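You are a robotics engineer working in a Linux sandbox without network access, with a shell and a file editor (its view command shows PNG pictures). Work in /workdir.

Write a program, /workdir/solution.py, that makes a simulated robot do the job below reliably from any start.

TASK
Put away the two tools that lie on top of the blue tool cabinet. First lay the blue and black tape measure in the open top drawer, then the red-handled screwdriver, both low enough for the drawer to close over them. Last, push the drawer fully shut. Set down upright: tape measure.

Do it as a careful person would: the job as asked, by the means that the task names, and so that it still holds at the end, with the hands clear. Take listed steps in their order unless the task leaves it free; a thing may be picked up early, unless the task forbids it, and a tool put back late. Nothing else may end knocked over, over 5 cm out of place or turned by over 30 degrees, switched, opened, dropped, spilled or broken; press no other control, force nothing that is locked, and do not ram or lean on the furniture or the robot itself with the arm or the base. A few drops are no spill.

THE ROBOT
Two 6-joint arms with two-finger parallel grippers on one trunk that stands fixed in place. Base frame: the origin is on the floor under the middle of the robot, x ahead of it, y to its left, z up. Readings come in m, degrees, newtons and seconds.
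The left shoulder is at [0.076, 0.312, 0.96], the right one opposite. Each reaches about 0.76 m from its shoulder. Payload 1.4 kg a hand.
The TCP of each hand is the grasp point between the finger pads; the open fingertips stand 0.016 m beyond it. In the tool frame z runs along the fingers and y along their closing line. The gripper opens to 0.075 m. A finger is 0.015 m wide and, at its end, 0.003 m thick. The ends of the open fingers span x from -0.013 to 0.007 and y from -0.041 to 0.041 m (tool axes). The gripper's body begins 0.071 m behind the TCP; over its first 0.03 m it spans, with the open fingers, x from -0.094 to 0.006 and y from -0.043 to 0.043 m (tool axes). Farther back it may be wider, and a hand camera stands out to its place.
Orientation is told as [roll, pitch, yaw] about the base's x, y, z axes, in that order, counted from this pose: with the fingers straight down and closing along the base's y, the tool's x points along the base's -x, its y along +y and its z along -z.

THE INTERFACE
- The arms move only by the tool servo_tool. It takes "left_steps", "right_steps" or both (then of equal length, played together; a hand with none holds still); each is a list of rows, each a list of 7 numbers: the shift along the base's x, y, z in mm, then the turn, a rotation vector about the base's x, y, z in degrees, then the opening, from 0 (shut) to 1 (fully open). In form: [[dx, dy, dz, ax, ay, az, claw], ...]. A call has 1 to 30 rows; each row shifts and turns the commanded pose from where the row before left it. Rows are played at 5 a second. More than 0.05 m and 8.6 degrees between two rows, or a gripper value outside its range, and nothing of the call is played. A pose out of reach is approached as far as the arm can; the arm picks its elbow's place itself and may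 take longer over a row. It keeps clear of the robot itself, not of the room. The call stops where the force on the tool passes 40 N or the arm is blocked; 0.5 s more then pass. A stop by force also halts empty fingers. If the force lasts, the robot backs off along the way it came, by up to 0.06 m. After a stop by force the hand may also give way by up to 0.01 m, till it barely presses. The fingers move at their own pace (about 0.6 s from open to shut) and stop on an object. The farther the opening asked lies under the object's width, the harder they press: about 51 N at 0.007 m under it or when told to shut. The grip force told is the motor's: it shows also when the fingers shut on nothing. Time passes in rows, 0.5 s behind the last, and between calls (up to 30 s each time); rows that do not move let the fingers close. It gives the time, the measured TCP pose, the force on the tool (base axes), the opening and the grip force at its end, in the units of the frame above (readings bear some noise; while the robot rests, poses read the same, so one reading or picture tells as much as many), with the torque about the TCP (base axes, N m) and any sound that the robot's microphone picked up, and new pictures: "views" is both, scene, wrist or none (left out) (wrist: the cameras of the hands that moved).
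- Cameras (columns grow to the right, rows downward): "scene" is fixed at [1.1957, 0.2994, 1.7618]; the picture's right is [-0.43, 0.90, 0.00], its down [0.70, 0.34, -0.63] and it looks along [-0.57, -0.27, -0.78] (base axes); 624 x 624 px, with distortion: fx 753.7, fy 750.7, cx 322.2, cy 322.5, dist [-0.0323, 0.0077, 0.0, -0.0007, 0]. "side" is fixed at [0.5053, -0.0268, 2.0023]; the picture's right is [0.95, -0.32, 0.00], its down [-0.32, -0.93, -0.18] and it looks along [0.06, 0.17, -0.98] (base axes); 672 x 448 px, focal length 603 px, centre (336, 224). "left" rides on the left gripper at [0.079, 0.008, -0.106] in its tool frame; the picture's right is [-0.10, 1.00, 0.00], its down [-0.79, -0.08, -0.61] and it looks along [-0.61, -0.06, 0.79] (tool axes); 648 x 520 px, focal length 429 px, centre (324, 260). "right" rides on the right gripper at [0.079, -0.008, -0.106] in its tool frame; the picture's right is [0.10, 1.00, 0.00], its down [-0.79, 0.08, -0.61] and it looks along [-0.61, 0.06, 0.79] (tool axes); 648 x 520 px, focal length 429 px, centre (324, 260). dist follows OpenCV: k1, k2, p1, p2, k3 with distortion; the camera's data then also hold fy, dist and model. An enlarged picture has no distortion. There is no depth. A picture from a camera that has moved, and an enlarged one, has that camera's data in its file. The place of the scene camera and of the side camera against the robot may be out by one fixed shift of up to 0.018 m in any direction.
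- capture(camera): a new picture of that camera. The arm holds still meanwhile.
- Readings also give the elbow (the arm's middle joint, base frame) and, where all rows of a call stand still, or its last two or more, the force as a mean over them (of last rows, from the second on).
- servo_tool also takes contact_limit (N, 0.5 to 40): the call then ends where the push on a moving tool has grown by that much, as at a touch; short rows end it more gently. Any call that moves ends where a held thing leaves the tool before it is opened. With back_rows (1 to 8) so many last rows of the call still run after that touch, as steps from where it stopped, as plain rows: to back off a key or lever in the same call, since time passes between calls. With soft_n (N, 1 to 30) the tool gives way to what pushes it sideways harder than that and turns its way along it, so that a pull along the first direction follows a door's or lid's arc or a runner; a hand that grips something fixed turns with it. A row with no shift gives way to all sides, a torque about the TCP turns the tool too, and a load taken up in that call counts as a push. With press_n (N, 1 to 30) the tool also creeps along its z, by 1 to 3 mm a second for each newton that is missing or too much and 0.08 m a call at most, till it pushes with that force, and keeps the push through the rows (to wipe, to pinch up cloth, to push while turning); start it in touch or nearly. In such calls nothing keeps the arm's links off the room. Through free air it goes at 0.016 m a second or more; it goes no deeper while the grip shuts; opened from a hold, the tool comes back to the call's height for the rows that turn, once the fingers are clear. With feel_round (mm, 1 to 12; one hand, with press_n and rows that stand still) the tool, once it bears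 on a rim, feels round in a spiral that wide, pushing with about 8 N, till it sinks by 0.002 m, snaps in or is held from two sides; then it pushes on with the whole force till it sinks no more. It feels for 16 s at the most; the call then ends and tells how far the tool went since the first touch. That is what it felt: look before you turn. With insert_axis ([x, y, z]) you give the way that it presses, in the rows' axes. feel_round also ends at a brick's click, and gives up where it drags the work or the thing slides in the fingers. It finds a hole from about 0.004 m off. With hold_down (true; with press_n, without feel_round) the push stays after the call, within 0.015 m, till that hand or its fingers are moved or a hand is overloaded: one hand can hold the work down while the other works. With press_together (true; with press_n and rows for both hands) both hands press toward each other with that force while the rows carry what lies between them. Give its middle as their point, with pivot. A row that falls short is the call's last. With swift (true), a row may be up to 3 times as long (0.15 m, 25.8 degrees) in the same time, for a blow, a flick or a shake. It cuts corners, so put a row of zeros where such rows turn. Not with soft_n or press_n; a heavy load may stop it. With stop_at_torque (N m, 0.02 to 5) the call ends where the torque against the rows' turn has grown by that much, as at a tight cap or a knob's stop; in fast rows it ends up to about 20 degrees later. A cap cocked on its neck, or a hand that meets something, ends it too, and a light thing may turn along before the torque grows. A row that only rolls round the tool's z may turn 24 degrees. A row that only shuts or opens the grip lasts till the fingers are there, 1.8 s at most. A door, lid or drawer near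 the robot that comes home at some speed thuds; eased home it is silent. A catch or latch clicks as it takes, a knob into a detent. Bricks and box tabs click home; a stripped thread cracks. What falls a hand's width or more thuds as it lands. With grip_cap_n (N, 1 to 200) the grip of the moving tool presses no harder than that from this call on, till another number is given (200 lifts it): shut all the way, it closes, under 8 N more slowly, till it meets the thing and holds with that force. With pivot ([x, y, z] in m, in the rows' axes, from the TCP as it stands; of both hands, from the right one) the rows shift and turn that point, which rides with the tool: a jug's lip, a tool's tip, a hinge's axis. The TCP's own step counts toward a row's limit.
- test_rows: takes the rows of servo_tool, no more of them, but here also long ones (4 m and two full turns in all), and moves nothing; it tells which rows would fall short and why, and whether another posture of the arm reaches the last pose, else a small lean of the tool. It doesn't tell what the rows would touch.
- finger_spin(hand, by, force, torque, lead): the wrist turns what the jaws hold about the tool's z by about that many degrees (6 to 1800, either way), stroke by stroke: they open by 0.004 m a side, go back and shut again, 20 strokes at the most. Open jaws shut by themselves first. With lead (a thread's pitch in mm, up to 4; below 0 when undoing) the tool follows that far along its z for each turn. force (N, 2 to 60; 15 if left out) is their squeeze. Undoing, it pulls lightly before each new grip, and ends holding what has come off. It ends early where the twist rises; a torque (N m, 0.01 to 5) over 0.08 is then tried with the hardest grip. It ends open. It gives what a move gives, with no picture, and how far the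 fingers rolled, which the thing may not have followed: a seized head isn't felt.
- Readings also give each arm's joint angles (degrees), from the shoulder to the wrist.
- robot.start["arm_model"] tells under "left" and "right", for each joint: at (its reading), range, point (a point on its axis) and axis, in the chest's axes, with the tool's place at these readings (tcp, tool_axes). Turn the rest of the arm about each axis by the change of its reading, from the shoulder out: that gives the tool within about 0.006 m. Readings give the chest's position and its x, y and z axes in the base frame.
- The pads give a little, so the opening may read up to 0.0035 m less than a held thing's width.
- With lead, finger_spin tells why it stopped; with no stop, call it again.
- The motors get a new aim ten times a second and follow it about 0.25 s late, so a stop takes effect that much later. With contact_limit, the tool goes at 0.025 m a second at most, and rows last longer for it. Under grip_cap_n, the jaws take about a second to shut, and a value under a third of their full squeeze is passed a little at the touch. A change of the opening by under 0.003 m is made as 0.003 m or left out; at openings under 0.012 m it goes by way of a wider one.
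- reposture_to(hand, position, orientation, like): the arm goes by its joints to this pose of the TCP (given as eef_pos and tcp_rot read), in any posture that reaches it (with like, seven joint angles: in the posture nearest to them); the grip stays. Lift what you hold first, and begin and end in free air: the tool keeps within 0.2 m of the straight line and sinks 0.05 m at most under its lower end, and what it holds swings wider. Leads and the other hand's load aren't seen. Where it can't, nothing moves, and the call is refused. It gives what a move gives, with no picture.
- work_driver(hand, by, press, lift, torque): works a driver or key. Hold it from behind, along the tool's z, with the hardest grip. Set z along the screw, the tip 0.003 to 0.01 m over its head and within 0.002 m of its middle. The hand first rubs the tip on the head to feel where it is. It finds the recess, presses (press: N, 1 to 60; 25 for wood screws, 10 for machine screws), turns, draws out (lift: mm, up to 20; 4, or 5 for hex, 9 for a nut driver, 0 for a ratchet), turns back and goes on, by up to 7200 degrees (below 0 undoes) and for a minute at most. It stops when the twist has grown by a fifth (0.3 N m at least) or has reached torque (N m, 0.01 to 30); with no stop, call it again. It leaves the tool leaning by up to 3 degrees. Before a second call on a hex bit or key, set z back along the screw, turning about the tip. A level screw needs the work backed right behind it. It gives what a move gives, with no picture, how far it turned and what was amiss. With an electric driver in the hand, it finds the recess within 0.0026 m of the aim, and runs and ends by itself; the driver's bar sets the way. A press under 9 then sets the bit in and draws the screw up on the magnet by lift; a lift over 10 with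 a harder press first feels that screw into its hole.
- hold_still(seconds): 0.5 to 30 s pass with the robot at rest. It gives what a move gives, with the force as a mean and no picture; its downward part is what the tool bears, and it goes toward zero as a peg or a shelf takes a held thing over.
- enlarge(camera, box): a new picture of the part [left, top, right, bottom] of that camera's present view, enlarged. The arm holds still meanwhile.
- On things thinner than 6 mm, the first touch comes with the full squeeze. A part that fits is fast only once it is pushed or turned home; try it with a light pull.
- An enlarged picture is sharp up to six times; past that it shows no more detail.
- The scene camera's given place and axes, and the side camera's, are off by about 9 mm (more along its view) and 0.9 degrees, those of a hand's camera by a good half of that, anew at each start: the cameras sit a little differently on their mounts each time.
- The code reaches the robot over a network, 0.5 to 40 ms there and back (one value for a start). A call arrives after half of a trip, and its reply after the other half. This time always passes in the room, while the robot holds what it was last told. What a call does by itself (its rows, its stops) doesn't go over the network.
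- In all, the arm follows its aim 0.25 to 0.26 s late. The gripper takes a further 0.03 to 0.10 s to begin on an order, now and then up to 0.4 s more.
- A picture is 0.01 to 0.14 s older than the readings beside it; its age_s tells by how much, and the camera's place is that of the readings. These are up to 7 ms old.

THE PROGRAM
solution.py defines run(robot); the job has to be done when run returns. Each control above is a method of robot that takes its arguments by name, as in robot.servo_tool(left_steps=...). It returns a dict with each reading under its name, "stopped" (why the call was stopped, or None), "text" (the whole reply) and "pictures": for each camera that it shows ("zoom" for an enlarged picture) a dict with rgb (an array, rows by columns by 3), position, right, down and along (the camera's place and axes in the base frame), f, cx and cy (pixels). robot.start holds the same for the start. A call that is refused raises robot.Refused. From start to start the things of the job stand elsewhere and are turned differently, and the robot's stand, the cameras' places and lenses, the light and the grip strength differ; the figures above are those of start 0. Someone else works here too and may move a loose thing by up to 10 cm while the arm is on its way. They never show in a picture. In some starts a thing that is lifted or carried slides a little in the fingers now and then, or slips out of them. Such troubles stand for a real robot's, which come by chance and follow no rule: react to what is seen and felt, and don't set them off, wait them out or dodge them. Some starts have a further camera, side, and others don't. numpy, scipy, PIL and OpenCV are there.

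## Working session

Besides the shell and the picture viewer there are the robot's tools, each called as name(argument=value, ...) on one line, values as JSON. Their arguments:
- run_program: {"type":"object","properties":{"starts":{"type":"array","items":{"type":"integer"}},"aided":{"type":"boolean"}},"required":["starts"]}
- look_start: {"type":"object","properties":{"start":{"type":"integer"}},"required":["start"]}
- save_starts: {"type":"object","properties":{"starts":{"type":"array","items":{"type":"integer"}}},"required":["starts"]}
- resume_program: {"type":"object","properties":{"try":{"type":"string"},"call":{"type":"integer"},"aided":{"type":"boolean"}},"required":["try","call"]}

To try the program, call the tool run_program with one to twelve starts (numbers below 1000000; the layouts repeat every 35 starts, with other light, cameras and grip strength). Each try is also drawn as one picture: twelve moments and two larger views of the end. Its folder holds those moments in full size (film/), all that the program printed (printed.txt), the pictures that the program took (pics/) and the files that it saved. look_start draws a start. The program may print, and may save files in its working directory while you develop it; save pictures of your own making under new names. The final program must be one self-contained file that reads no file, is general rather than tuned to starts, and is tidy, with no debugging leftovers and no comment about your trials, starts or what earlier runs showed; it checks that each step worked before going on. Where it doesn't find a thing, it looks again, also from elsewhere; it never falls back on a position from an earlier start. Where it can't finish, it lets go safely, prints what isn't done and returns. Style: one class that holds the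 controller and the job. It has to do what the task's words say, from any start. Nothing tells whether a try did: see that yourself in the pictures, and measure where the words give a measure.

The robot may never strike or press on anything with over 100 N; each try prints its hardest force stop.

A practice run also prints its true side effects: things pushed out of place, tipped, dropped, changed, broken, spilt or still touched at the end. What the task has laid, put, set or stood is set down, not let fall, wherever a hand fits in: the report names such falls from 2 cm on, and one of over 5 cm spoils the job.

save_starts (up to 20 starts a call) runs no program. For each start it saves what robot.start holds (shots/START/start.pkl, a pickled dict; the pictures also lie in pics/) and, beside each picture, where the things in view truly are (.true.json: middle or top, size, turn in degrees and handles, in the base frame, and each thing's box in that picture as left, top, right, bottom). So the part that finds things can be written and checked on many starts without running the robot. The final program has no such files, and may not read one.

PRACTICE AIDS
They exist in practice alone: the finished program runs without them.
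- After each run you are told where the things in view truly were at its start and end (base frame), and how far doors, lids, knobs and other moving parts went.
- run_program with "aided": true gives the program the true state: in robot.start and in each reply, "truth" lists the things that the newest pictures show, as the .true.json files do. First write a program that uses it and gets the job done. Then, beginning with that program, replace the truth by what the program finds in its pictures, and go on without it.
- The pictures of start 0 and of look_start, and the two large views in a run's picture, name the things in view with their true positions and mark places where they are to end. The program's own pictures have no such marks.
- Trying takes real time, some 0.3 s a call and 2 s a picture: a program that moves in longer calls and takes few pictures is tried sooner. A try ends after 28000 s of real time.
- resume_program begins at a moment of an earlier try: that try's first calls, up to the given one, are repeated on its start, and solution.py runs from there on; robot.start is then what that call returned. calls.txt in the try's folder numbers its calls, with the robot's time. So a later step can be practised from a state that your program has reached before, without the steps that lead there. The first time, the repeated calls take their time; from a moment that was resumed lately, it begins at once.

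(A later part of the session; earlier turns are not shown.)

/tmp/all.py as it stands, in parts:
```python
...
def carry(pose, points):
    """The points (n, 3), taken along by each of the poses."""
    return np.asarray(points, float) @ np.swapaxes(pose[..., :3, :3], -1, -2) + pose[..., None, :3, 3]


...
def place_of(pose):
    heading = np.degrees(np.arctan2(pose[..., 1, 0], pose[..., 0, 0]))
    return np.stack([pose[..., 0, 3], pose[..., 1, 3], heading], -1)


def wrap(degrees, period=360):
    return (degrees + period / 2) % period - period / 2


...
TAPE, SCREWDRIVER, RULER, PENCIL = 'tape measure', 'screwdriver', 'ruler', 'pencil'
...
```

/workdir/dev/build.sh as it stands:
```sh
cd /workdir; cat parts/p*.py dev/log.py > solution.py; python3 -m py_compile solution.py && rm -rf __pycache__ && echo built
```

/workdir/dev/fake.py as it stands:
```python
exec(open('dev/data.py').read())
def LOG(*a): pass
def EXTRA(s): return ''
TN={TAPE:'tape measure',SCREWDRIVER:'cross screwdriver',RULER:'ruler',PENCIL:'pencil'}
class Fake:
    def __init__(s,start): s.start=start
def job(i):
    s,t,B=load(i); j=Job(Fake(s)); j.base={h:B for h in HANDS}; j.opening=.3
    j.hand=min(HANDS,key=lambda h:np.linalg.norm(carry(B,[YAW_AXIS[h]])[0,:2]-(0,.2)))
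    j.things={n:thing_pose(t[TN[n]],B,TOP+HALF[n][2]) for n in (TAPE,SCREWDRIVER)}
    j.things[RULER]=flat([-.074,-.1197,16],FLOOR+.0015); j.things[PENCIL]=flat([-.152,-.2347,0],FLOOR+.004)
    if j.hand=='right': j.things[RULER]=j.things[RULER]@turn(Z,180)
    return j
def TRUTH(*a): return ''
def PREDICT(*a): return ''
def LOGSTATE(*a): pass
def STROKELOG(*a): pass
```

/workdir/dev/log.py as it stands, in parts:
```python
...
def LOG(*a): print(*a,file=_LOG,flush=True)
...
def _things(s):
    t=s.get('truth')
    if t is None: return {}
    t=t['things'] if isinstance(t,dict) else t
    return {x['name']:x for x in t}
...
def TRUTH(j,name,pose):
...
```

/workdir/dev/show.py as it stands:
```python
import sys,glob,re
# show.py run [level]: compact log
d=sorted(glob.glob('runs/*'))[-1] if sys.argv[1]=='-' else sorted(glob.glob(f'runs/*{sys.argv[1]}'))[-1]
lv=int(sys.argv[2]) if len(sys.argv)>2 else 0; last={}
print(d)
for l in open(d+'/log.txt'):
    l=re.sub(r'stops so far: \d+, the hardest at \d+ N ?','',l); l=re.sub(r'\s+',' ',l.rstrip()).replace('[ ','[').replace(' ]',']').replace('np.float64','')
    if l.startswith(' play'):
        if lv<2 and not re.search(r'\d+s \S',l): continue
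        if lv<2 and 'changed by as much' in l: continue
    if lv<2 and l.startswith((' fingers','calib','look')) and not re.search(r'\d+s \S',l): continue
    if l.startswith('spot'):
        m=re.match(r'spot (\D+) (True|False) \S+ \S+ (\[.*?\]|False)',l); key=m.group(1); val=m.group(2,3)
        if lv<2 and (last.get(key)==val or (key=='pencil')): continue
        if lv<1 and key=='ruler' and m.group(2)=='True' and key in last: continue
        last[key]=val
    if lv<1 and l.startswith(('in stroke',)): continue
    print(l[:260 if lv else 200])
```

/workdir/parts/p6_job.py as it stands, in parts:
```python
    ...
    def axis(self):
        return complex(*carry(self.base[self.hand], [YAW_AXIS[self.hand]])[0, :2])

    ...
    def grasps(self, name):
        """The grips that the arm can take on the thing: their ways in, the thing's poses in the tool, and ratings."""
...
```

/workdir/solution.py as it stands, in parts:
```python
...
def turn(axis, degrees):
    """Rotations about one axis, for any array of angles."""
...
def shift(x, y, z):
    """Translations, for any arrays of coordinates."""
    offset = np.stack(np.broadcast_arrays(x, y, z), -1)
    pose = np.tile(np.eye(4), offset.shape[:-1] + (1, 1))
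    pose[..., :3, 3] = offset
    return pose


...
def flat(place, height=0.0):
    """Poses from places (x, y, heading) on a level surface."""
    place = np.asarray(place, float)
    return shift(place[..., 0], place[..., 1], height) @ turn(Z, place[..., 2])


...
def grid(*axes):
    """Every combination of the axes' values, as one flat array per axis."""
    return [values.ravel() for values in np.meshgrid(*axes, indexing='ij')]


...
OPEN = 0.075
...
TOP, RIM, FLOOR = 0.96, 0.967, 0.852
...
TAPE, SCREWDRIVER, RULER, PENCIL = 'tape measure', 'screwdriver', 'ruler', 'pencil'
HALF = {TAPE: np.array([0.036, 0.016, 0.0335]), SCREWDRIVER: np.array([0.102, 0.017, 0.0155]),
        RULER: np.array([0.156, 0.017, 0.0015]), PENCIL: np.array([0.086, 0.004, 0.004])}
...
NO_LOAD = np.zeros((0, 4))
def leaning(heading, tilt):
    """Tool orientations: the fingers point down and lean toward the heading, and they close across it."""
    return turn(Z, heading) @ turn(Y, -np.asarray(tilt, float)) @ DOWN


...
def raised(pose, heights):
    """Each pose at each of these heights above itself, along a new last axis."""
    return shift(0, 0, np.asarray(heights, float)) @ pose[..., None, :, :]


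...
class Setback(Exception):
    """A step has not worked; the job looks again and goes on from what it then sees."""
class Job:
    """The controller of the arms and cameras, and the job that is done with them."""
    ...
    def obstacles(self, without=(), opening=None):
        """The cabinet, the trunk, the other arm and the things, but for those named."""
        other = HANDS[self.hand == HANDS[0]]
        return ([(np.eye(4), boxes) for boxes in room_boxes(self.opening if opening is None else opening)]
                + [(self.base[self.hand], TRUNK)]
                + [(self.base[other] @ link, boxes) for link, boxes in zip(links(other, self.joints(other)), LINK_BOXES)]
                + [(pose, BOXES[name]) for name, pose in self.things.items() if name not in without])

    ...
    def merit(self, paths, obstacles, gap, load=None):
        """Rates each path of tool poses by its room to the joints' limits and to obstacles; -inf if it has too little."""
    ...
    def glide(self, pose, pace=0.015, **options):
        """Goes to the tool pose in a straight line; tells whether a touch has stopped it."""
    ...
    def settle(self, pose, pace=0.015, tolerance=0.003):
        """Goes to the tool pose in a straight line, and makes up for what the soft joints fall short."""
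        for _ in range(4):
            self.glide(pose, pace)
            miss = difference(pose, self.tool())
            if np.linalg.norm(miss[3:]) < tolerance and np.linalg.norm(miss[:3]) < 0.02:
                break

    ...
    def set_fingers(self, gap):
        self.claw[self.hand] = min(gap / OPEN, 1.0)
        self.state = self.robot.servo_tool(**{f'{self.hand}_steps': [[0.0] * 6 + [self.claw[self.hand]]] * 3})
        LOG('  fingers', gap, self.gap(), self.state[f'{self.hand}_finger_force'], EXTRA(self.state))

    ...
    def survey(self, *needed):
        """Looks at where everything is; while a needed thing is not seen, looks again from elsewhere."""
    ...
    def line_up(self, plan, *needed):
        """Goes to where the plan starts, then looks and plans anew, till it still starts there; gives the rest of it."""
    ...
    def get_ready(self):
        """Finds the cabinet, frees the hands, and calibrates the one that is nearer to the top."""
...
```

View /workdir/runs/012_start14/film.png

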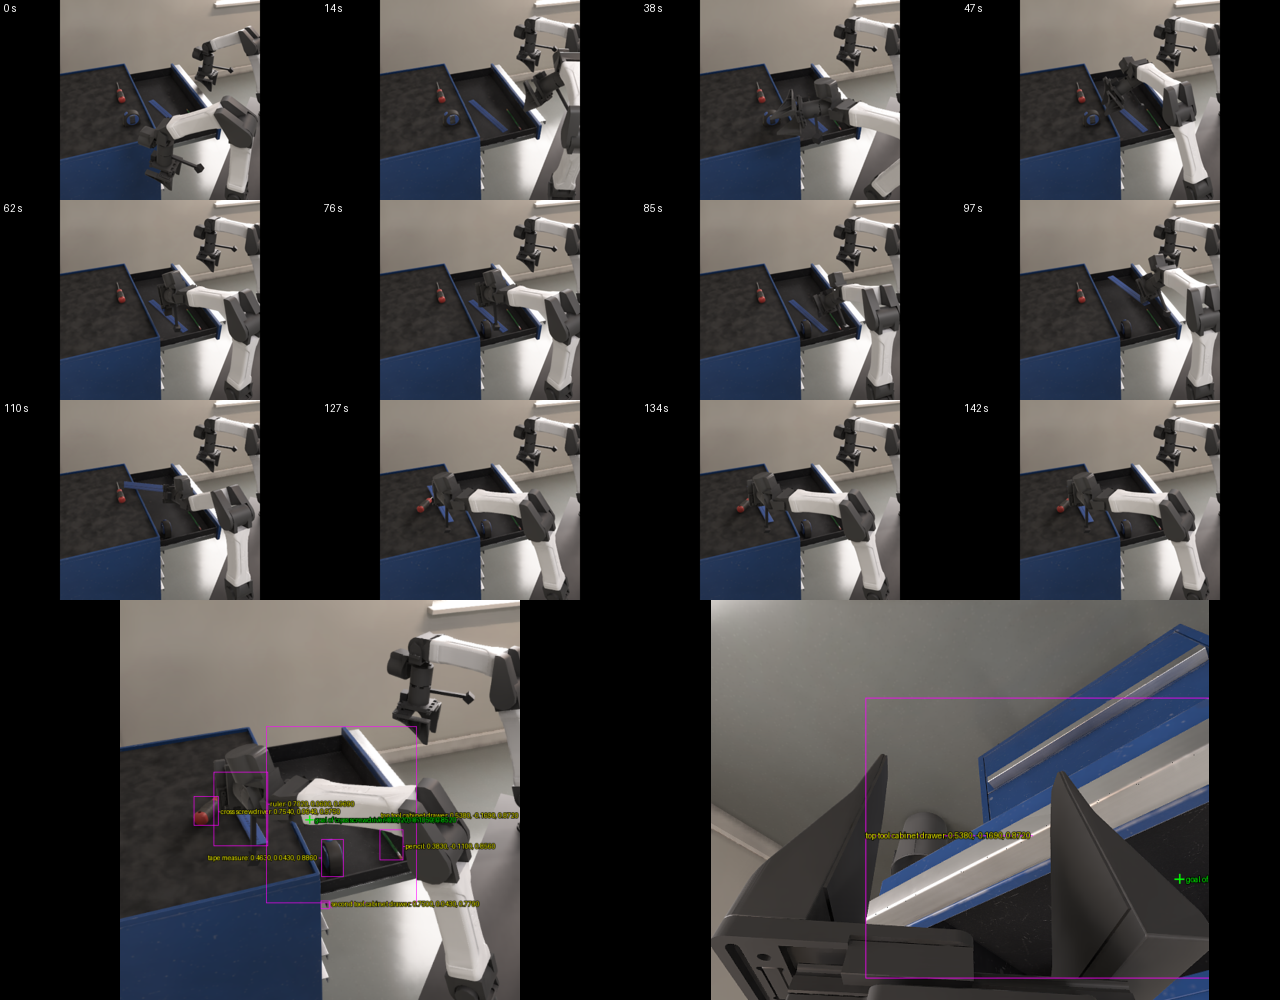

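```bash
cd /workdir && grep -n "" runs/012_start14/calls.txt | sed -n 62,92p | cut -c1-200
```

```text
62:62 84.7 s capture
63:63 84.8 s capture
64:64 87.0 s servo_tool
65:65 88.6 s servo_tool
66:66 89.4 s servo_tool
67:67 91.4 s servo_tool
68:68 92.2 s servo_tool
69:69 93.5 s servo_tool
70:70 95.0 s servo_tool
71:71 97.4 s servo_tool
72:72 97.4 s capture
73:73 97.5 s capture
74:74 97.5 s capture
75:75 103.5 s servo_tool
76:76 104.2 s servo_tool
77:77 104.2 s capture
78:78 104.3 s capture
79:79 104.3 s capture
80:80 107.8 s servo_tool
81:81 108.9 s servo_tool
82:82 110.1 s servo_tool
83:83 116.6 s servo_tool
84:84 117.3 s servo_tool
85:85 118.5 s servo_tool
86:86 119.6 s servo_tool
87:87 119.6 s capture
88:88 119.7 s capture
89:89 119.7 s capture
90:90 127.3 s servo_tool
91:91 127.4 s capture
92:92 127.4 s capture
```

```bash
cd /workdir && export OMP_NUM_THREADS=1 OPENBLAS_NUM_THREADS=1 && cat dev/data.py dev/lib.py | head -30 && cat > dev/t_rad.py <<'E'
exec(open('dev/fake.py').read())
for i in range(20):
    j=job(i); ax=j.axis(); o=[]
    for n in (TAPE,SCREWDRIVER):
        p=j.things[n]; c=complex(*carry(p,[(-.05*(n==SCREWDRIVER),0,0)])[0,:2]); a=wrap(place_of(p)[2]-np.degrees(np.angle(c-ax)))
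        o.append('%s (%.2f %.2f) r %.2f ang %4.0f ease %5.1f'%(n[:5],c.real,c.imag,abs(c-ax),a,j.grasps(n)[2].max(initial=-9)))
    print(i,j.hand[0],'axis %.2f %.2f'%(ax.real,ax.imag),' | '.join(o))
E
python3 dev/t_rad.py
```

```text
exec(open('dev/lib.py').read())
FP=pickle.load(open('dev/fixedposes.pkl','rb'))
def thing_pose(t,B,z):
    c=carry(B,[t['centre']])[0]; return flat([c[0],c[1],t['yaw']+place_of(B)[2]],z)
def fixed_views(i):
    s,t,B=load(i); V=[]
    for n,p in zip(('scene','side'),FP[i]):
        v=view_of(s['pictures'][n]); v['pose']=p
        b=p@inverse(v['given'])
        for h in HANDS: cover(v,arm_parts(h,np.delete(s[h+'_joint angles'],2),OPEN,b),.012)
        V.append(v)
    return V,t,B
def hand_views(st):
    r=[x for x in pickle.load(open('/tmp/runs.pkl','rb')) if x['st']==st][0]; o=pickle.load(open(f'runs/008_start{st}/o.pkl','rb')); V=[]
    for e,x in zip(o['out'],r['V']):
        v=view_of(e['pic']); v['hidden']=x['hidden']; v['pose']=x['pose']
        if register(v,lambda v:cabinet_outline(v,.3),(4,2),(.3,.002))>.75: V.append(v)
    return V
import glob as _g
_src=''.join(open(_f).read() for _f in sorted(_g.glob('/workdir/parts/p*.py')))
open('/tmp/all.py','w').write(_src)
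exec(compile(_src,'/tmp/all.py','exec')); exec(open('/workdir/dev/tools.py').read())
0 l axis -0.59 0.17 tape  (-0.10 0.11) r 0.49 ang  152 ease   2.4 | screw (0.12 0.14) r 0.71 ang  -15 ease  -9.0
1 l axis -0.49 -0.11 tape  (-0.20 0.14) r 0.39 ang   77 ease   1.0 | screw (-0.14 0.30) r 0.54 ang  -38 ease   2.1
2 r axis 0.54 -0.13 tape  (-0.09 0.21) r 0.72 ang   10 ease  -9.0 | screw (0.15 0.25) r 0.55 ang  136 ease   1.7
3 l axis -0.54 -0.13 tape  (-0.23 0.08) r 0.38 ang  117 ease   1.9 | screw (0.03 0.16) r 0.64 ang  180 ease  -9.0
4 l axis -0.59 0.12 tape  (-0.15 0.09) r 0.44 ang -173 ease   2.5 | screw (0.01 0.31) r 0.63 ang -121 ease  -9.0
5 l axis -0.67 -0.18 tape  (-0.28 0.11) r 0.49 ang -109 ease   1.1 | screw (-0.11 0.14) r 0.65 ang   11 ease  -9.0
6 l axis -0.54 -0.13 tape  (-0.25 0.15) r 0.40 ang   52 ease   2.3 | screw (-0.17 0.21) r 0.51 ang -102 ease   0.5
7 l axis -0.59 0.12 tape  (-0.15 0.19) r 0.45 ang  -76 ease   1.0 | screw (0.01 0.18) r 0.60 ang   -2 ease  -0.1
8 l axis -0.62 -0.33 tape  (-0.05 0.15) r 0.74 ang -157 ease  -9.0 | screw (0.23 0.10) r 0.95 ang  102 ease  -9.0
9 l axis -0.59 0.12 tape  (-0.16 0.05) r 0.44 ang -150 ease   2.4 | screw (0.20 0.10) r 0.79 ang  109 ease  -9.0
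10 l axis -0.62 -0.33 tape  (-0.09 0.09) r 0.68 ang  -76 ease  -9.0 | screw (-0.05 0.30) r 0.84 ang  -98 ease  -9.0
11 l axis -0.62 -0.33 tape  (-0.05 0.17) r 0.75 ang  123 ease  -9.0 | screw (0.17 0.18) r 0.94 ang  -90 ease  -9.0
12 l axis -0.62 -0.33 tape  (-0.12 0.22) r 0.74 ang  -42 ease  -9.0 | screw (0.01 0.16) r 0.80 ang   14 ease  -9.0
13 l axis -0.49 -0.11 tape  (-0.29 0.17) r 0.35 ang  141 ease   2.5 | screw (0.11 0.38) r 0.77 ang -167 ease  -9.0
14 l axis -0.67 -0.18 tape  (-0.21 0.08) r 0.53 ang   60 ease   1.7 | screw (0.00 0.09) r 0.72 ang  -25 ease  -9.0
15 l axis -0.62 -0.33 tape  (-0.09 0.09) r 0.68 ang -129 ease  -9.0 | screw (0.16 0.10) r 0.89 ang   12 ease  -9.0
16 l axis -0.54 -0.13 tape  (-0.25 0.29) r 0.51 ang  -63 ease   1.7 | screw (0.02 0.30) r 0.71 ang  -81 ease  -9.0
17 l axis -0.62 -0.33 tape  (-0.09 0.21) r 0.76 ang -131 ease  -9.0 | screw (0.07 0.14) r 0.84 ang  -32 ease  -9.0
18 l axis -0.67 -0.18 tape  (-0.29 0.14) r 0.49 ang  -47 ease   2.3 | screw (-0.07 0.06) r 0.64 ang  -12 ease  -9.0
19 l axis -0.67 -0.18 tape  (-0.20 0.19) r 0.60 ang  -13 ease   1.8 | screw (-0.08 0.26) r 0.74 ang -100 ease  -9.0
```

```bash
cd /workdir
sed -n '/^def climb/,/^def [a-z_]*(/p' parts/p2_vision.py | head -30; grep -n "^def \|^[A-Z_]* = " parts/p2_vision.py; sed -n '/^def cover/,/^def in_picture/p' parts/p2_vision.py | head -50
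```

```text
def climb(rate, starts, spread, random):
    """Random search for the numbers that rate best: from several unlike starts, in ever smaller steps."""
    ranked, best = starts[np.argsort(-rate(starts))], []
    while len(ranked) and len(best) < 24:
        best.append(ranked[0])
        ranked = ranked[np.abs((ranked - ranked[0]) / spread).max(1) > 2]
    best = np.array(best)
    for shrink in np.geomspace(1, 0.05, 10):
        steps = random.normal(size=(len(best), 300 // len(best), len(spread))) * spread * shrink
        steps[:, 0] = 0
        trials = best[:, None] + steps
        ratings = rate(trials.reshape(-1, len(spread))).reshape(len(best), -1)
        order = np.argsort(-ratings.max(1))[:max(1, int(24 * shrink))]
        best = trials[order, ratings.argmax(1)[order]]
    return best[0]


# ---------------------------------------------------------------- outlines

def across(view, points, directions):
3:def view_of(picture):
23:def project(view, points, pose=None):
36:def rays(view, pixels):
44:def on_plane(view, pixels, height):
51:def sample(image, pixels, outside=0.0):
59:def first_hits(origin, directions, boxes):
68:def cover(view, parts, slack=0.0):
80:def in_picture(view, points, pose=None):
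86:def climb(rate, starts, spread, random):
105:def across(view, points, directions):
112:def cabinet_outline(view, opening):
141:def find_edges(view, points, normals, reach):
157:def edge_errors(view, edges, pose):
163:def softened(errors, scale):
168:def edge_strength(view, outline, poses, blur):
178:def align(view, outline, expected, pivot, spread, random):
195:def match_edges(view, outline, reach):
205:def register(view, outline, reaches, expected, spread):
221:def cabinet_guesses(view, count):
258:def drawer_opening(views):
268:def fit_cabinet(views, base, random):
def cover(view, parts, slack=0.0):
    """Marks what the parts, each a group of spheres, hide in the view."""
    ring = np.stack([np.cos(np.arange(8) * np.pi / 4), np.sin(np.arange(8) * np.pi / 4)], 1)
    for spheres in parts:
        pixels, depth = project(view, spheres[:, :3])
        ahead = depth > spheres[:, 3] + 0.012
        if ahead.any():
            radius = (spheres[ahead, 3] + slack) * view['focal'][0] / depth[ahead]
            outline = (pixels[ahead, None] + radius[:, None, None] * ring).reshape(-1, 2)
            cv2.fillConvexPoly(view['hidden'], cv2.convexHull(outline.round().astype(np.int32)), 1)


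def in_picture(view, points, pose=None):
```

```bash
cd /workdir && cat > dev/build.sh <<'E'
cd /workdir; cat parts/p*.py dev/log.py "$@" > solution.py; python3 -m py_compile solution.py && rm -rf __pycache__ && echo built
E
cat >> dev/log.py <<'E'
class Resumed:
    """dev shim: gives a resumed run a start with pictures"""
    def __init__(s,r):
        s.r=r; st=dict(r.hold_still(seconds=.5)); st['pictures']={}; tr=[]
        for c in ('scene','side'):
            try: x=r.capture(camera=c); st['pictures'][c]=x['pictures'][c]; tr+=list(_things(x).values())
            except r.Refused: pass
        if tr: st['truth']=tr
        s.start=st
    def __getattr__(s,k): return getattr(s.r,k)
E
cat > dev/x_drag.py <<'E'
def plan_drag(self,name):
    pose,axis=self.things[name],self.axis()
    spots=np.linspace(-.14,.14,8) if name==RULER else (-.08,-.06)
    spot,swing,tilt,roll,veer,length=grid(spots,(-15,0,15),np.arange(33,69,5),(-95,-80,80,95),(-30,0,30),(0.05,0.09,0.13))
    point=carry(pose,np.c_[spot,0*spot,0*spot+HALF[name][2]])
    out=np.degrees(np.angle(point[:,0]+1j*point[:,1]-axis))
    tool=leaning(out+swing,tilt)@turn(Z,roll)
    tool=shift(*point.T)@tool@shift(.0035,np.sign(tool[:,2,1])*(OPEN/2+.003),-.016)
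    way=length*np.exp(1j*np.radians(out+180+veer))
    end=shift(way.real,way.imag,0)@tool
    paths=np.concatenate([raised(tool,(.04,0)),raised(end,(0,.04))],1)
    rating=self.merit(paths,self.obstacles([name]),OPEN,NO_LOAD)+10*length-np.abs(veer)/60-tilt/60-8*np.abs(point[:,0]+1j*point[:,1]-axis)
    b=rating.argmax(); LOG('drag',rating[b],spot[b],swing[b],tilt[b],roll[b],veer[b],length[b],abs(point[b,0]+1j*point[b,1]-axis))
    if not np.isfinite(rating[b]): raise Setback('no drag')
    return paths[b,0],paths[b,1],paths[b,2]
def drag(self,name,depth=.008):
    self.set_fingers(OPEN)
    first,last=self.line_up(lambda:plan_drag(self,name),name)
    self.settle(shift(0,0,.015)@first,.01,.002)
    self.glide(shift(0,0,-depth)@first,.005,steer=False)
    LOG('above',self.tool()[2,3]-first[2,3],TRUTH(self,name,self.things[name]))
    self.glide(shift(0,0,-depth)@last,.006,steer=False)
    LOG('above',self.tool()[2,3]-first[2,3],TRUTH(self,name,self.things[name]))
    self.glide(shift(0,0,.04)@self.tool())
    self.survey(name)
def run(robot):
    resumed='scene' not in robot.start.get('pictures',{})
    j=Job(Resumed(robot) if resumed else robot); j.get_ready()
    if resumed: j.ruler_home=flat([-.074,-.124,16],FLOOR+.0015)
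    name=RULER if resumed else SCREWDRIVER
    j.survey(name)
    for k in range(2):
        try: drag(j,name)
        except Setback as e: LOG('SETBACK',e)
        LOG('ease',j.grasps(name)[2].max(initial=-9))
E
bash dev/build.sh dev/x_drag.py; grep -n servo runs/012_start17/calls.txt | tail -8
```

```text
built
154:154 216.4 s servo_tool
158:158 225.4 s servo_tool
162:162 228.4 s servo_tool
167:167 233.8 s servo_tool
171:171 236.5 s servo_tool
175:175 239.4 s servo_tool
179:179 242.1 s servo_tool
183:183 245.0 s servo_tool
```

resume_program(try="012_start14", call=90, aided=true)

```text
start 14: the program ran to its end; ended at 210 s after 55 calls; force stops 0; side effects: ruler was pushed out of place; ruler was dropped, not set down; picture: runs/013_start14/film.png
truly, at the start (base frame, m): tape measure middle [0.57, 0.16, 0.993], turned 45.0 degrees; top tool cabinet drawer inside top [0.602, -0.105, 0.852], turned -45.0 degrees; cross screwdriver middle [0.757, -0.021, 0.975], turned -48.0 degrees; top tool cabinet drawer middle [0.538, -0.169, 0.872], slid to 0.3 (shut 0.0, open 0.375); pencil middle [0.383, -0.11, 0.856], turned -45.0 degrees; hex key middle [0.552, 0.091, 0.855], turned -40.0 degrees; ruler middle [0.519, -0.083, 0.854], turned -29.0 degrees
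truly, at the end (base frame, m): tape measure middle [0.463, 0.043, 0.886], turned -47.0 degrees; top tool cabinet drawer inside top [0.602, -0.105, 0.852], turned -45.0 degrees; cross screwdriver middle [0.754, 0.064, 0.975], turned -82.0 degrees; top tool cabinet drawer middle [0.538, -0.169, 0.872], slid to 0.3 (shut 0.0, open 0.375); ruler middle [0.568, 0.099, 0.961], turned -39.0 degrees; hex key middle [0.552, 0.091, 0.855], turned -40.0 degrees; pencil middle [0.383, -0.11, 0.856], turned -45.0 degrees; second tool cabinet drawer middle [0.75, 0.043, 0.779], slid to 0.0 (shut 0.0, open 0.375)
truly, parts that move: top tool cabinet drawer slides from 0 (shut) to 375 (open) mm: 300 at the start, 300 to 300 on the way, 300 at the end; second tool cabinet drawer slides from 0 (shut) to 375 (open) mm: 0 at the start, 0 to 0 on the way, 0 at the end; third tool cabinet drawer slides from 0 (shut) to 375 (open) mm: 0 at the start, 0 to 0 on the way, 0 at the end; fourth tool cabinet drawer slides from 0 (shut) to 375 (open) mm: 0 at the start, 0 to 0 on the way, 0 at the end
```

```bash
cd /workdir && python3 dev/show.py 013_start14 2 | grep -v "^calib\|spot pencil\|^look\|spot tape" | tail -n +12 | cut -c1-165
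```

```text
spot ruler True 6642 0.59 [-0.048 0.106 6.213 0.961] TRUE [-0.046 0.106 0.969] yaw 6 tilt 9 foot 0.9600 | err mm [-2. -0. -8.] yaw 0
spot screwdriver True 1716 0.86 [-0.017 0.144 -40.197 0.975] TRUE [-0.012 0.146 0.975] yaw -37 tilt 1 foot 0.9570 | err mm [-5. -2. 0.] yaw -3
 fingers 0.075 0.0749 0.1 172s
drag -1.2740515949876263 -0.14 0 38 -95 0 0.09 0.5595225468233644
 play 29 tcp [-0.1682 0.1027 1.0406] err [-0.8 0.9 -0.1] F [-12.0, 2.0, -5.2] gap 0.0749 179s
 play 1 tcp [-0.1652 0.1004 1.0382] err [2.2 -1.4 -2.4] F [11.0, -1.2, 3.7] gap 0.0749 180s
spot ruler True 4749 0.56 [-0.046 0.109 -173.313 0.961] TRUE [-0.046 0.106 0.969] yaw 6 tilt 9 foot 0.9600 | err mm [-0. 2. -8.] yaw 1
spot screwdriver True 2112 0.91 [-0.011 0.146 -37.973 0.975] TRUE [-0.012 0.146 0.975] yaw -37 tilt 1 foot 0.9570 | err mm [1. 0. 0.] yaw -1
drag -1.2621243035783203 -0.14 15 38 -95 0 0.09 0.5615668371815214
 play 5 tcp [-0.1701 0.1078 1.0386] err [-0.8 -0. -2.] F [-3.6, 1.1, -2.9] gap 0.0749 183s
 play 3 tcp [-0.1692 0.1082 1.0142] err [0.1 0.4 -1.4] F [9.7, -1.8, 2.4] gap 0.0749 184s
 play 5 tcp [-0.1662 0.1091 0.9994] err [3.1 1.2 6.7] F [7.5, -1.8, 3.3] gap 0.0749 186s
above -0.0012736348558574084 TRUE [-0.043 0.106 0.97] yaw 6 tilt 3 foot 0.9600 | err mm [-3. 2. -9.] yaw 1
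 play 16 tcp [-0.2464 0.0665 0.9979] err [1.7 1.9 5.2] F [6.9, -2.4, 3.4] gap 0.0749 190s
above -0.00277012975982871 TRUE [-0.112 0.06 0.961] yaw 3 tilt 0 foot 0.9600 | err mm [66. 49. 0.] yaw 4
 play 3 tcp [-0.2457 0.0673 1.0385] err [0.7 0.8 0.6] F [0.1, 0.1, -4.0] gap 0.0749 191s
spot ruler True 5291 0.73 [-0.109 0.063 -177.22 0.961] TRUE [-0.112 0.06 0.961] yaw 3 tilt 0 foot 0.9600 | err mm [4. 3. 0.] yaw -0
spot screwdriver True 2105 0.93 [-0.015 0.146 -37.948 0.975] TRUE [-0.012 0.146 0.975] yaw -37 tilt 0 foot 0.9600 | err mm [-3. 0. 0.] yaw -1
ease 1.5251546198942032
 fingers 0.075 0.0749 0.0 194s
drag -0.42695637310613943 -0.14 -15 33 -95 0 0.13 0.4884661937816314
 play 6 tcp [-0.2247 0.0625 1.0433] err [-0.7 0.5 4.8] F [-11.7, 2.0, -4.8] gap 0.0749 196s
 play 1 tcp [-0.2236 0.0623 1.0414] err [0.3 0.3 2.8] F [-6.9, 0.9, -2.6] gap 0.0749 196s
spot ruler True 8953 0.76 [-0.112 0.06 -177.2 0.961] TRUE [-0.112 0.06 0.961] yaw 3 tilt 0 foot 0.9600 | err mm [0. 0. 0.] yaw -0
spot screwdriver True 2278 0.93 [-0.017 0.145 -38.05 0.975] TRUE [-0.012 0.146 0.975] yaw -37 tilt 0 foot 0.9600 | err mm [-5. -1. 0.] yaw -1
drag -0.12093659710269788 -0.14 -15 33 -95 0 0.13 0.48386707463783724
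 play 1 tcp [-0.2269 0.0599 1.0318] err [0.6 0.9 -6.7] F [11.5, -1.4, 3.6] gap 0.0749 199s
 play 1 tcp [-0.2274 0.0595 1.0347] err [0.1 0.6 -3.8] F [-4.9, 1.2, -3.8] gap 0.0749 200s
 play 1 tcp [-0.2277 0.0588 1.0414] err [-0.1 -0.1 2.9] F [7.3, -0.6, 3.9] gap 0.0749 201s
 play 3 tcp [-0.228 0.0575 1.0169] err [-0.5 -1.5 3.3] F [4.2, -0.3, 3.0] gap 0.0749 202s
 play 1 tcp [-0.2281 0.0581 1.0149] err [-0.5 -0.8 1.4] F [-2.5, 1.3, 0.4] gap 0.0749 202s
 play 5 tcp [-0.2255 0.0614 0.9956] err [2.1 2.5 5.] F [0.2, -0.3, 3.1] gap 0.0749 204s
above -0.0029704039810073413 TRUE [-0.109 0.062 0.961] yaw 3 tilt 0 foot 0.9600 | err mm [-3. -2. 0.] yaw -0
 play 23 tcp [-0.3403 -0.0006 0.9913] err [1.5 2.4 0.7] F [3.9, -1.1, 0.4] gap 0.0749 209s
above -0.00729103373907225 TRUE [-0.168 0.039 0.961] yaw 6 tilt 0 foot 0.9600 | err mm [56. 21. 0.] yaw -3
 play 3 tcp [-0.3401 -0.0002 1.0319] err [0.2 0.5 0.6] F [-2.6, -0.3, -4.1] gap 0.0749 210s
spot ruler True 7892 0.67 [-0.166 0.041 5.92 0.961] TRUE [-0.168 0.039 0.961] yaw 6 tilt 0 foot 0.9600 | err mm [2. 2. 0.] yaw -0
spot screwdriver True 2384 0.92 [-0.016 0.146 -37.445 0.975] TRUE [-0.012 0.146 0.975] yaw -37 tilt 0 foot 0.9600 | err mm [-4. -0. 0.] yaw -0
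ease -9.0
```

run_program(starts=[0,14,3,4,16], aided=true)

```text
start 0: the program ran to its end; ended at 74 s after 54 calls; force stops 0; side effects: none; picture: runs/014_start0/film.png
truly, at the start (base frame, m): tape measure middle [0.545, 0.239, 0.993], turned 145.0 degrees; top tool cabinet drawer inside top [0.65, 0.051, 0.852], turned 0.0 degrees; cross screwdriver middle [0.82, 0.252, 0.975], turned -18.0 degrees; top tool cabinet drawer middle [0.65, -0.039, 0.872], slid to 0.3 (shut 0.0, open 0.375); pencil middle [0.498, -0.107, 0.856], turned 0.0 degrees; ruler middle [0.576, 0.008, 0.854], turned 16.0 degrees; hex key middle [0.476, 0.155, 0.855], turned 5.0 degrees
truly, at the end (base frame, m): tape measure middle [0.545, 0.239, 0.993], turned 145.0 degrees; top tool cabinet drawer inside top [0.65, 0.051, 0.852], turned 0.0 degrees; cross screwdriver middle [0.814, 0.247, 0.975], turned -19.0 degrees; top tool cabinet drawer middle [0.65, -0.039, 0.872], slid to 0.3 (shut 0.0, open 0.375); pencil middle [0.498, -0.107, 0.856], turned 0.0 degrees; hex key middle [0.476, 0.155, 0.855], turned 5.0 degrees; ruler middle [0.576, 0.008, 0.854], turned 16.0 degrees
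truly, parts that move: top tool cabinet drawer slides from 0 (shut) to 375 (open) mm: 300 at the start, 300 to 300 on the way, 300 at the end; second tool cabinet drawer slides from 0 (shut) to 375 (open) mm: 0 at the start, 0 to 0 on the way, 0 at the end

start 14: the program ran to its end; ended at 81 s after 54 calls; force stops 0; side effects: none; picture: runs/014_start14/film.png
truly, at the start (base frame, m): tape measure middle [0.57, 0.16, 0.993], turned 45.0 degrees; top tool cabinet drawer inside top [0.602, -0.105, 0.852], turned -45.0 degrees; cross screwdriver middle [0.757, -0.021, 0.975], turned -48.0 degrees; top tool cabinet drawer middle [0.538, -0.169, 0.872], slid to 0.3 (shut 0.0, open 0.375); pencil middle [0.383, -0.11, 0.856], turned -45.0 degrees; hex key middle [0.552, 0.091, 0.855], turned -40.0 degrees; ruler middle [0.519, -0.083, 0.854], turned -29.0 degrees
truly, at the end (base frame, m): tape measure middle [0.57, 0.16, 0.993], turned 45.0 degrees; top tool cabinet drawer inside top [0.602, -0.105, 0.852], turned -45.0 degrees; cross screwdriver middle [0.754, -0.02, 0.975], turned -43.0 degrees; top tool cabinet drawer middle [0.538, -0.169, 0.872], slid to 0.3 (shut 0.0, open 0.375); hex key middle [0.552, 0.091, 0.855], turned -40.0 degrees; ruler middle [0.519, -0.083, 0.854], turned -29.0 degrees; pencil middle [0.383, -0.11, 0.856], turned -45.0 degrees; second tool cabinet drawer middle [0.75, 0.043, 0.779], slid to 0.0 (shut 0.0, open 0.375); third tool cabinet drawer middle [0.75, 0.043, 0.685], slid to 0.0 (shut 0.0, open 0.375)
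truly, parts that move: top tool cabinet drawer slides from 0 (shut) to 375 (open) mm: 300 at the start, 300 to 300 on the way, 300 at the end; second tool cabinet drawer slides from 0 (shut) to 375 (open) mm: 0 at the start, 0 to 0 on the way, 0 at the end; third tool cabinet drawer slides from 0 (shut) to 375 (open) mm: 0 at the start, 0 to 0 on the way, 0 at the end; fourth tool cabinet drawer slides from 0 (shut) to 375 (open) mm: 0 at the start, 0 to 0 on the way, 0 at the end

start 3: the program ran to its end; ended at 93 s after 60 calls; force stops 0; side effects: none; picture: runs/014_start3/film.png
truly, at the start (base frame, m): tape measure middle [0.37, 0.512, 0.993], turned 151.0 degrees; top tool cabinet drawer inside top [0.6, 0.351, 0.852], turned 0.0 degrees; cross screwdriver middle [0.584, 0.567, 0.975], turned -153.0 degrees; top tool cabinet drawer middle [0.6, 0.261, 0.872], slid to 0.3 (shut 0.0, open 0.375); hex key middle [0.426, 0.455, 0.855], turned 5.0 degrees
truly, at the end (base frame, m): tape measure middle [0.37, 0.512, 0.993], turned 151.0 degrees; top tool cabinet drawer inside top [0.6, 0.351, 0.852], turned 0.0 degrees; cross screwdriver middle [0.577, 0.563, 0.975], turned -152.0 degrees; top tool cabinet drawer middle [0.6, 0.261, 0.872], slid to 0.3 (shut 0.0, open 0.375); hex key middle [0.426, 0.455, 0.855], turned 5.0 degrees; ruler middle [0.526, 0.308, 0.854], turned 16.0 degrees; pencil middle [0.448, 0.193, 0.856], turned 0.0 degrees
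truly, parts that move: top tool cabinet drawer slides from 0 (shut) to 375 (open) mm: 300 at the start, 300 to 300 on the way, 300 at the end

start 4: the program ran to its end; ended at 78 s after 54 calls; force stops 0; side effects: none; picture: runs/014_start4/film.png
truly, at the start (base frame, m): tape measure middle [0.496, 0.275, 0.993], turned -176.0 degrees; top tool cabinet drawer inside top [0.65, 0.101, 0.852], turned 0.0 degrees; cross screwdriver middle [0.65, 0.445, 0.975], turned -103.0 degrees; top tool cabinet drawer middle [0.65, 0.011, 0.872], slid to 0.3 (shut 0.0, open 0.375); pencil middle [0.498, -0.057, 0.856], turned 0.0 degrees; hex key middle [0.476, 0.205, 0.855], turned 5.0 degrees; ruler middle [0.576, 0.058, 0.854], turned 16.0 degrees
truly, at the end (base frame, m): tape measure middle [0.496, 0.275, 0.993], turned -176.0 degrees; top tool cabinet drawer inside top [0.65, 0.101, 0.852], turned 0.0 degrees; cross screwdriver middle [0.645, 0.448, 0.975], turned -110.0 degrees; top tool cabinet drawer middle [0.65, 0.011, 0.872], slid to 0.3 (shut 0.0, open 0.375); pencil middle [0.498, -0.057, 0.856], turned 0.0 degrees; second tool cabinet drawer middle [0.65, 0.311, 0.779], slid to 0.0 (shut 0.0, open 0.375); hex key middle [0.476, 0.205, 0.855], turned 5.0 degrees; ruler middle [0.576, 0.058, 0.854], turned 16.0 degrees; third tool cabinet drawer middle [0.65, 0.311, 0.685], slid to 0.0 (shut 0.0, open 0.375)
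truly, parts that move: top tool cabinet drawer slides from 0 (shut) to 375 (open) mm: 300 at the start, 300 to 300 on the way, 300 at the end; second tool cabinet drawer slides from 0 (shut) to 375 (open) mm: 0 at the start, 0 to 0 on the way, 0 at the end; third tool cabinet drawer slides from 0 (shut) to 375 (open) mm: 0 at the start, 0 to 0 on the way, 0 at the end

start 16: the program ran to its end; ended at 77 s after 57 calls; force stops 0; side effects: none; picture: runs/014_start16/film.png
truly, at the start (base frame, m): tape measure middle [0.346, 0.722, 0.993], turned -7.0 degrees; top tool cabinet drawer inside top [0.6, 0.351, 0.852], turned 0.0 degrees; cross screwdriver middle [0.658, 0.7, 0.975], turned -43.0 degrees; top tool cabinet drawer middle [0.6, 0.261, 0.872], slid to 0.3 (shut 0.0, open 0.375); pencil middle [0.448, 0.193, 0.856], turned 0.0 degrees; ruler middle [0.526, 0.308, 0.854], turned 16.0 degrees; hex key middle [0.426, 0.455, 0.855], turned 5.0 degrees; second tool cabinet drawer middle [0.6, 0.561, 0.779], slid to 0.0 (shut 0.0, open 0.375)
truly, at the end (base frame, m): tape measure middle [0.346, 0.722, 0.993], turned -7.0 degrees; top tool cabinet drawer inside top [0.6, 0.351, 0.852], turned 0.0 degrees; cross screwdriver middle [0.655, 0.697, 0.975], turned -40.0 degrees; top tool cabinet drawer middle [0.6, 0.261, 0.872], slid to 0.3 (shut 0.0, open 0.375); hex key middle [0.426, 0.455, 0.855], turned 5.0 degrees; second tool cabinet drawer middle [0.6, 0.561, 0.779], slid to 0.0 (shut 0.0, open 0.375); ruler middle [0.526, 0.308, 0.854], turned 16.0 degrees
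truly, parts that move: top tool cabinet drawer slides from 0 (shut) to 375 (open) mm: 300 at the start, 300 to 300 on the way, 300 at the end; second tool cabinet drawer slides from 0 (shut) to 375 (open) mm: 0 at the start, 0 to 0 on the way, 0 at the end
```

```bash
cd /workdir && for s in 0 14 3; do python3 dev/show.py 014_start$s 2 | grep -E "^drag|^above|SETBACK|play (5|1[0-9]|2[0-9]) " | tail -n 11| cut -c1-135; done
```

```text
drag -2.720679603312208 -0.08 0 68 -95 0 0.09 0.6859182837473593
 play 5 tcp [0.0952 0.1468 1.0314] err [0.6 -0.2 4.7] F [-6.6, -1.4, 0.4] gap 0.075 51s
above -0.0032594181664697963 TRUE [0.17 0.12 0.975] yaw -19 tilt 0 foot 0.9600 | err mm [-0. 1. 0.] yaw -0
 play 16 tcp [0.0056 0.1489 1.0216] err [0.9 -1.2 -5.1] F [4.6, -0.3, -0.5] gap 0.075 55s
above -0.013073173486951584 TRUE [0.164 0.115 0.975] yaw -19 tilt 22 foot 0.9540 | err mm [6. 6. 0.] yaw -0
drag -2.6815842095039892 -0.08 15 63 -95 -30 0.13 0.6789480261879987
drag -2.710241483432248 -0.08 15 63 -95 -30 0.13 0.6802792048710011
 play 5 tcp [0.0928 0.1422 1.033] err [0.3 -0.3 6.6] F [12.9, -0.9, 1.8] gap 0.0749 68s
above -0.0014374128428480404 TRUE [0.165 0.115 0.975] yaw -19 tilt 22 foot 0.9540 | err mm [-0. 2. 0.] yaw 1
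 play 22 tcp [-0.0175 0.2122 1.0295] err [-0.3 0. 3.] F [6.3, -0.2, 0.8] gap 0.075 73s
above -0.005032521736503259 TRUE [0.164 0.115 0.975] yaw -19 tilt 22 foot 0.9540 | err mm [1. 2. 0.] yaw 1
drag -3.106732189267222 -0.08 -15 68 95 30 0.13 0.7028743940906331
 play 5 tcp [-0.0329 0.0947 1.0292] err [0.1 -0.1 2.5] F [-8.3, 3.6, -1.4] gap 0.0749 55s
above -0.005472389852681392 TRUE [0.05 0.088 0.975] yaw -3 tilt 0 foot 0.9600 | err mm [-4. 2. 0.] yaw -1
 play 22 tcp [-0.11 -0.0092 1.0193] err [0.8 0.2 -7.4] F [5.6, -1.7, 1.1] gap 0.0749 60s
above -0.015351889702491128 TRUE [0.048 0.086 0.975] yaw 2 tilt 22 foot 0.9540 | err mm [-2. 4. 0.] yaw -6
drag -2.573114260808597 -0.08 0 68 95 0 0.13 0.694602317312937
drag -2.7482719690659967 -0.08 0 68 95 0 0.13 0.6950273275354202
 play 5 tcp [-0.0365 0.0828 1.0305] err [0.2 -0.7 3.9] F [-5.2, 2.1, -0.5] gap 0.0749 74s
above -0.004138784697874431 TRUE [0.048 0.086 0.975] yaw 2 tilt 22 foot 0.9540 | err mm [-5. 2. 0.] yaw 1
 play 22 tcp [-0.1567 0.0336 1.028] err [0. -0.2 1.3] F [5.8, -1.2, 1.0] gap 0.0749 79s
above -0.006712811935588592 TRUE [0.047 0.087 0.975] yaw 2 tilt 22 foot 0.9540 | err mm [-5. 2. 0.] yaw 1
 play 5 tcp [0.0421 0.1682 1.0348] err [1.6 -0.5 8.4] F [-2.2, -1.4, 1.9] gap 0.0749 54s
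above 0.00036033537925383996 TRUE [-0.015 0.135 0.978] yaw -153 tilt 3 foot 0.9570 | err mm [-2. 5. -3.] yaw 1
 play 22 tcp [-0.075 0.1102 1.0192] err [1. -0.8 -7.3] F [4.4, 2.0, 0.4] gap 0.0749 58s
above -0.015301841150681561 TRUE [-0.02 0.133 0.975] yaw -153 tilt 0 foot 0.9600 | err mm [3. 7. 0.] yaw 1
drag -2.0965630998139257 -0.06 0 63 -95 0 0.13 0.6683203874767406
drag -2.083321532309249 -0.06 0 63 95 0 0.13 0.6666651915386562
drag -2.089489966871521 -0.06 0 63 95 0 0.13 0.6674362458589401
 play 5 tcp [0.0401 0.1644 1.0338] err [1.9 -0.2 7.3] F [-0.8, 0.1, 4.1] gap 0.0749 87s
above -0.0006880535930751108 TRUE [-0.019 0.133 0.978] yaw -152 tilt 3 foot 0.9580 | err mm [0. 2. -3.] yaw -1
 play 22 tcp [-0.079 0.109 1.0208] err [-0.4 1.5 -5.7] F [4.8, 1.7, -0.4] gap 0.0749 92s
above -0.013699049607218239 TRUE [-0.023 0.131 0.975] yaw -152 tilt 0 foot 0.9600 | err mm [4. 4. 0.] yaw -1
```

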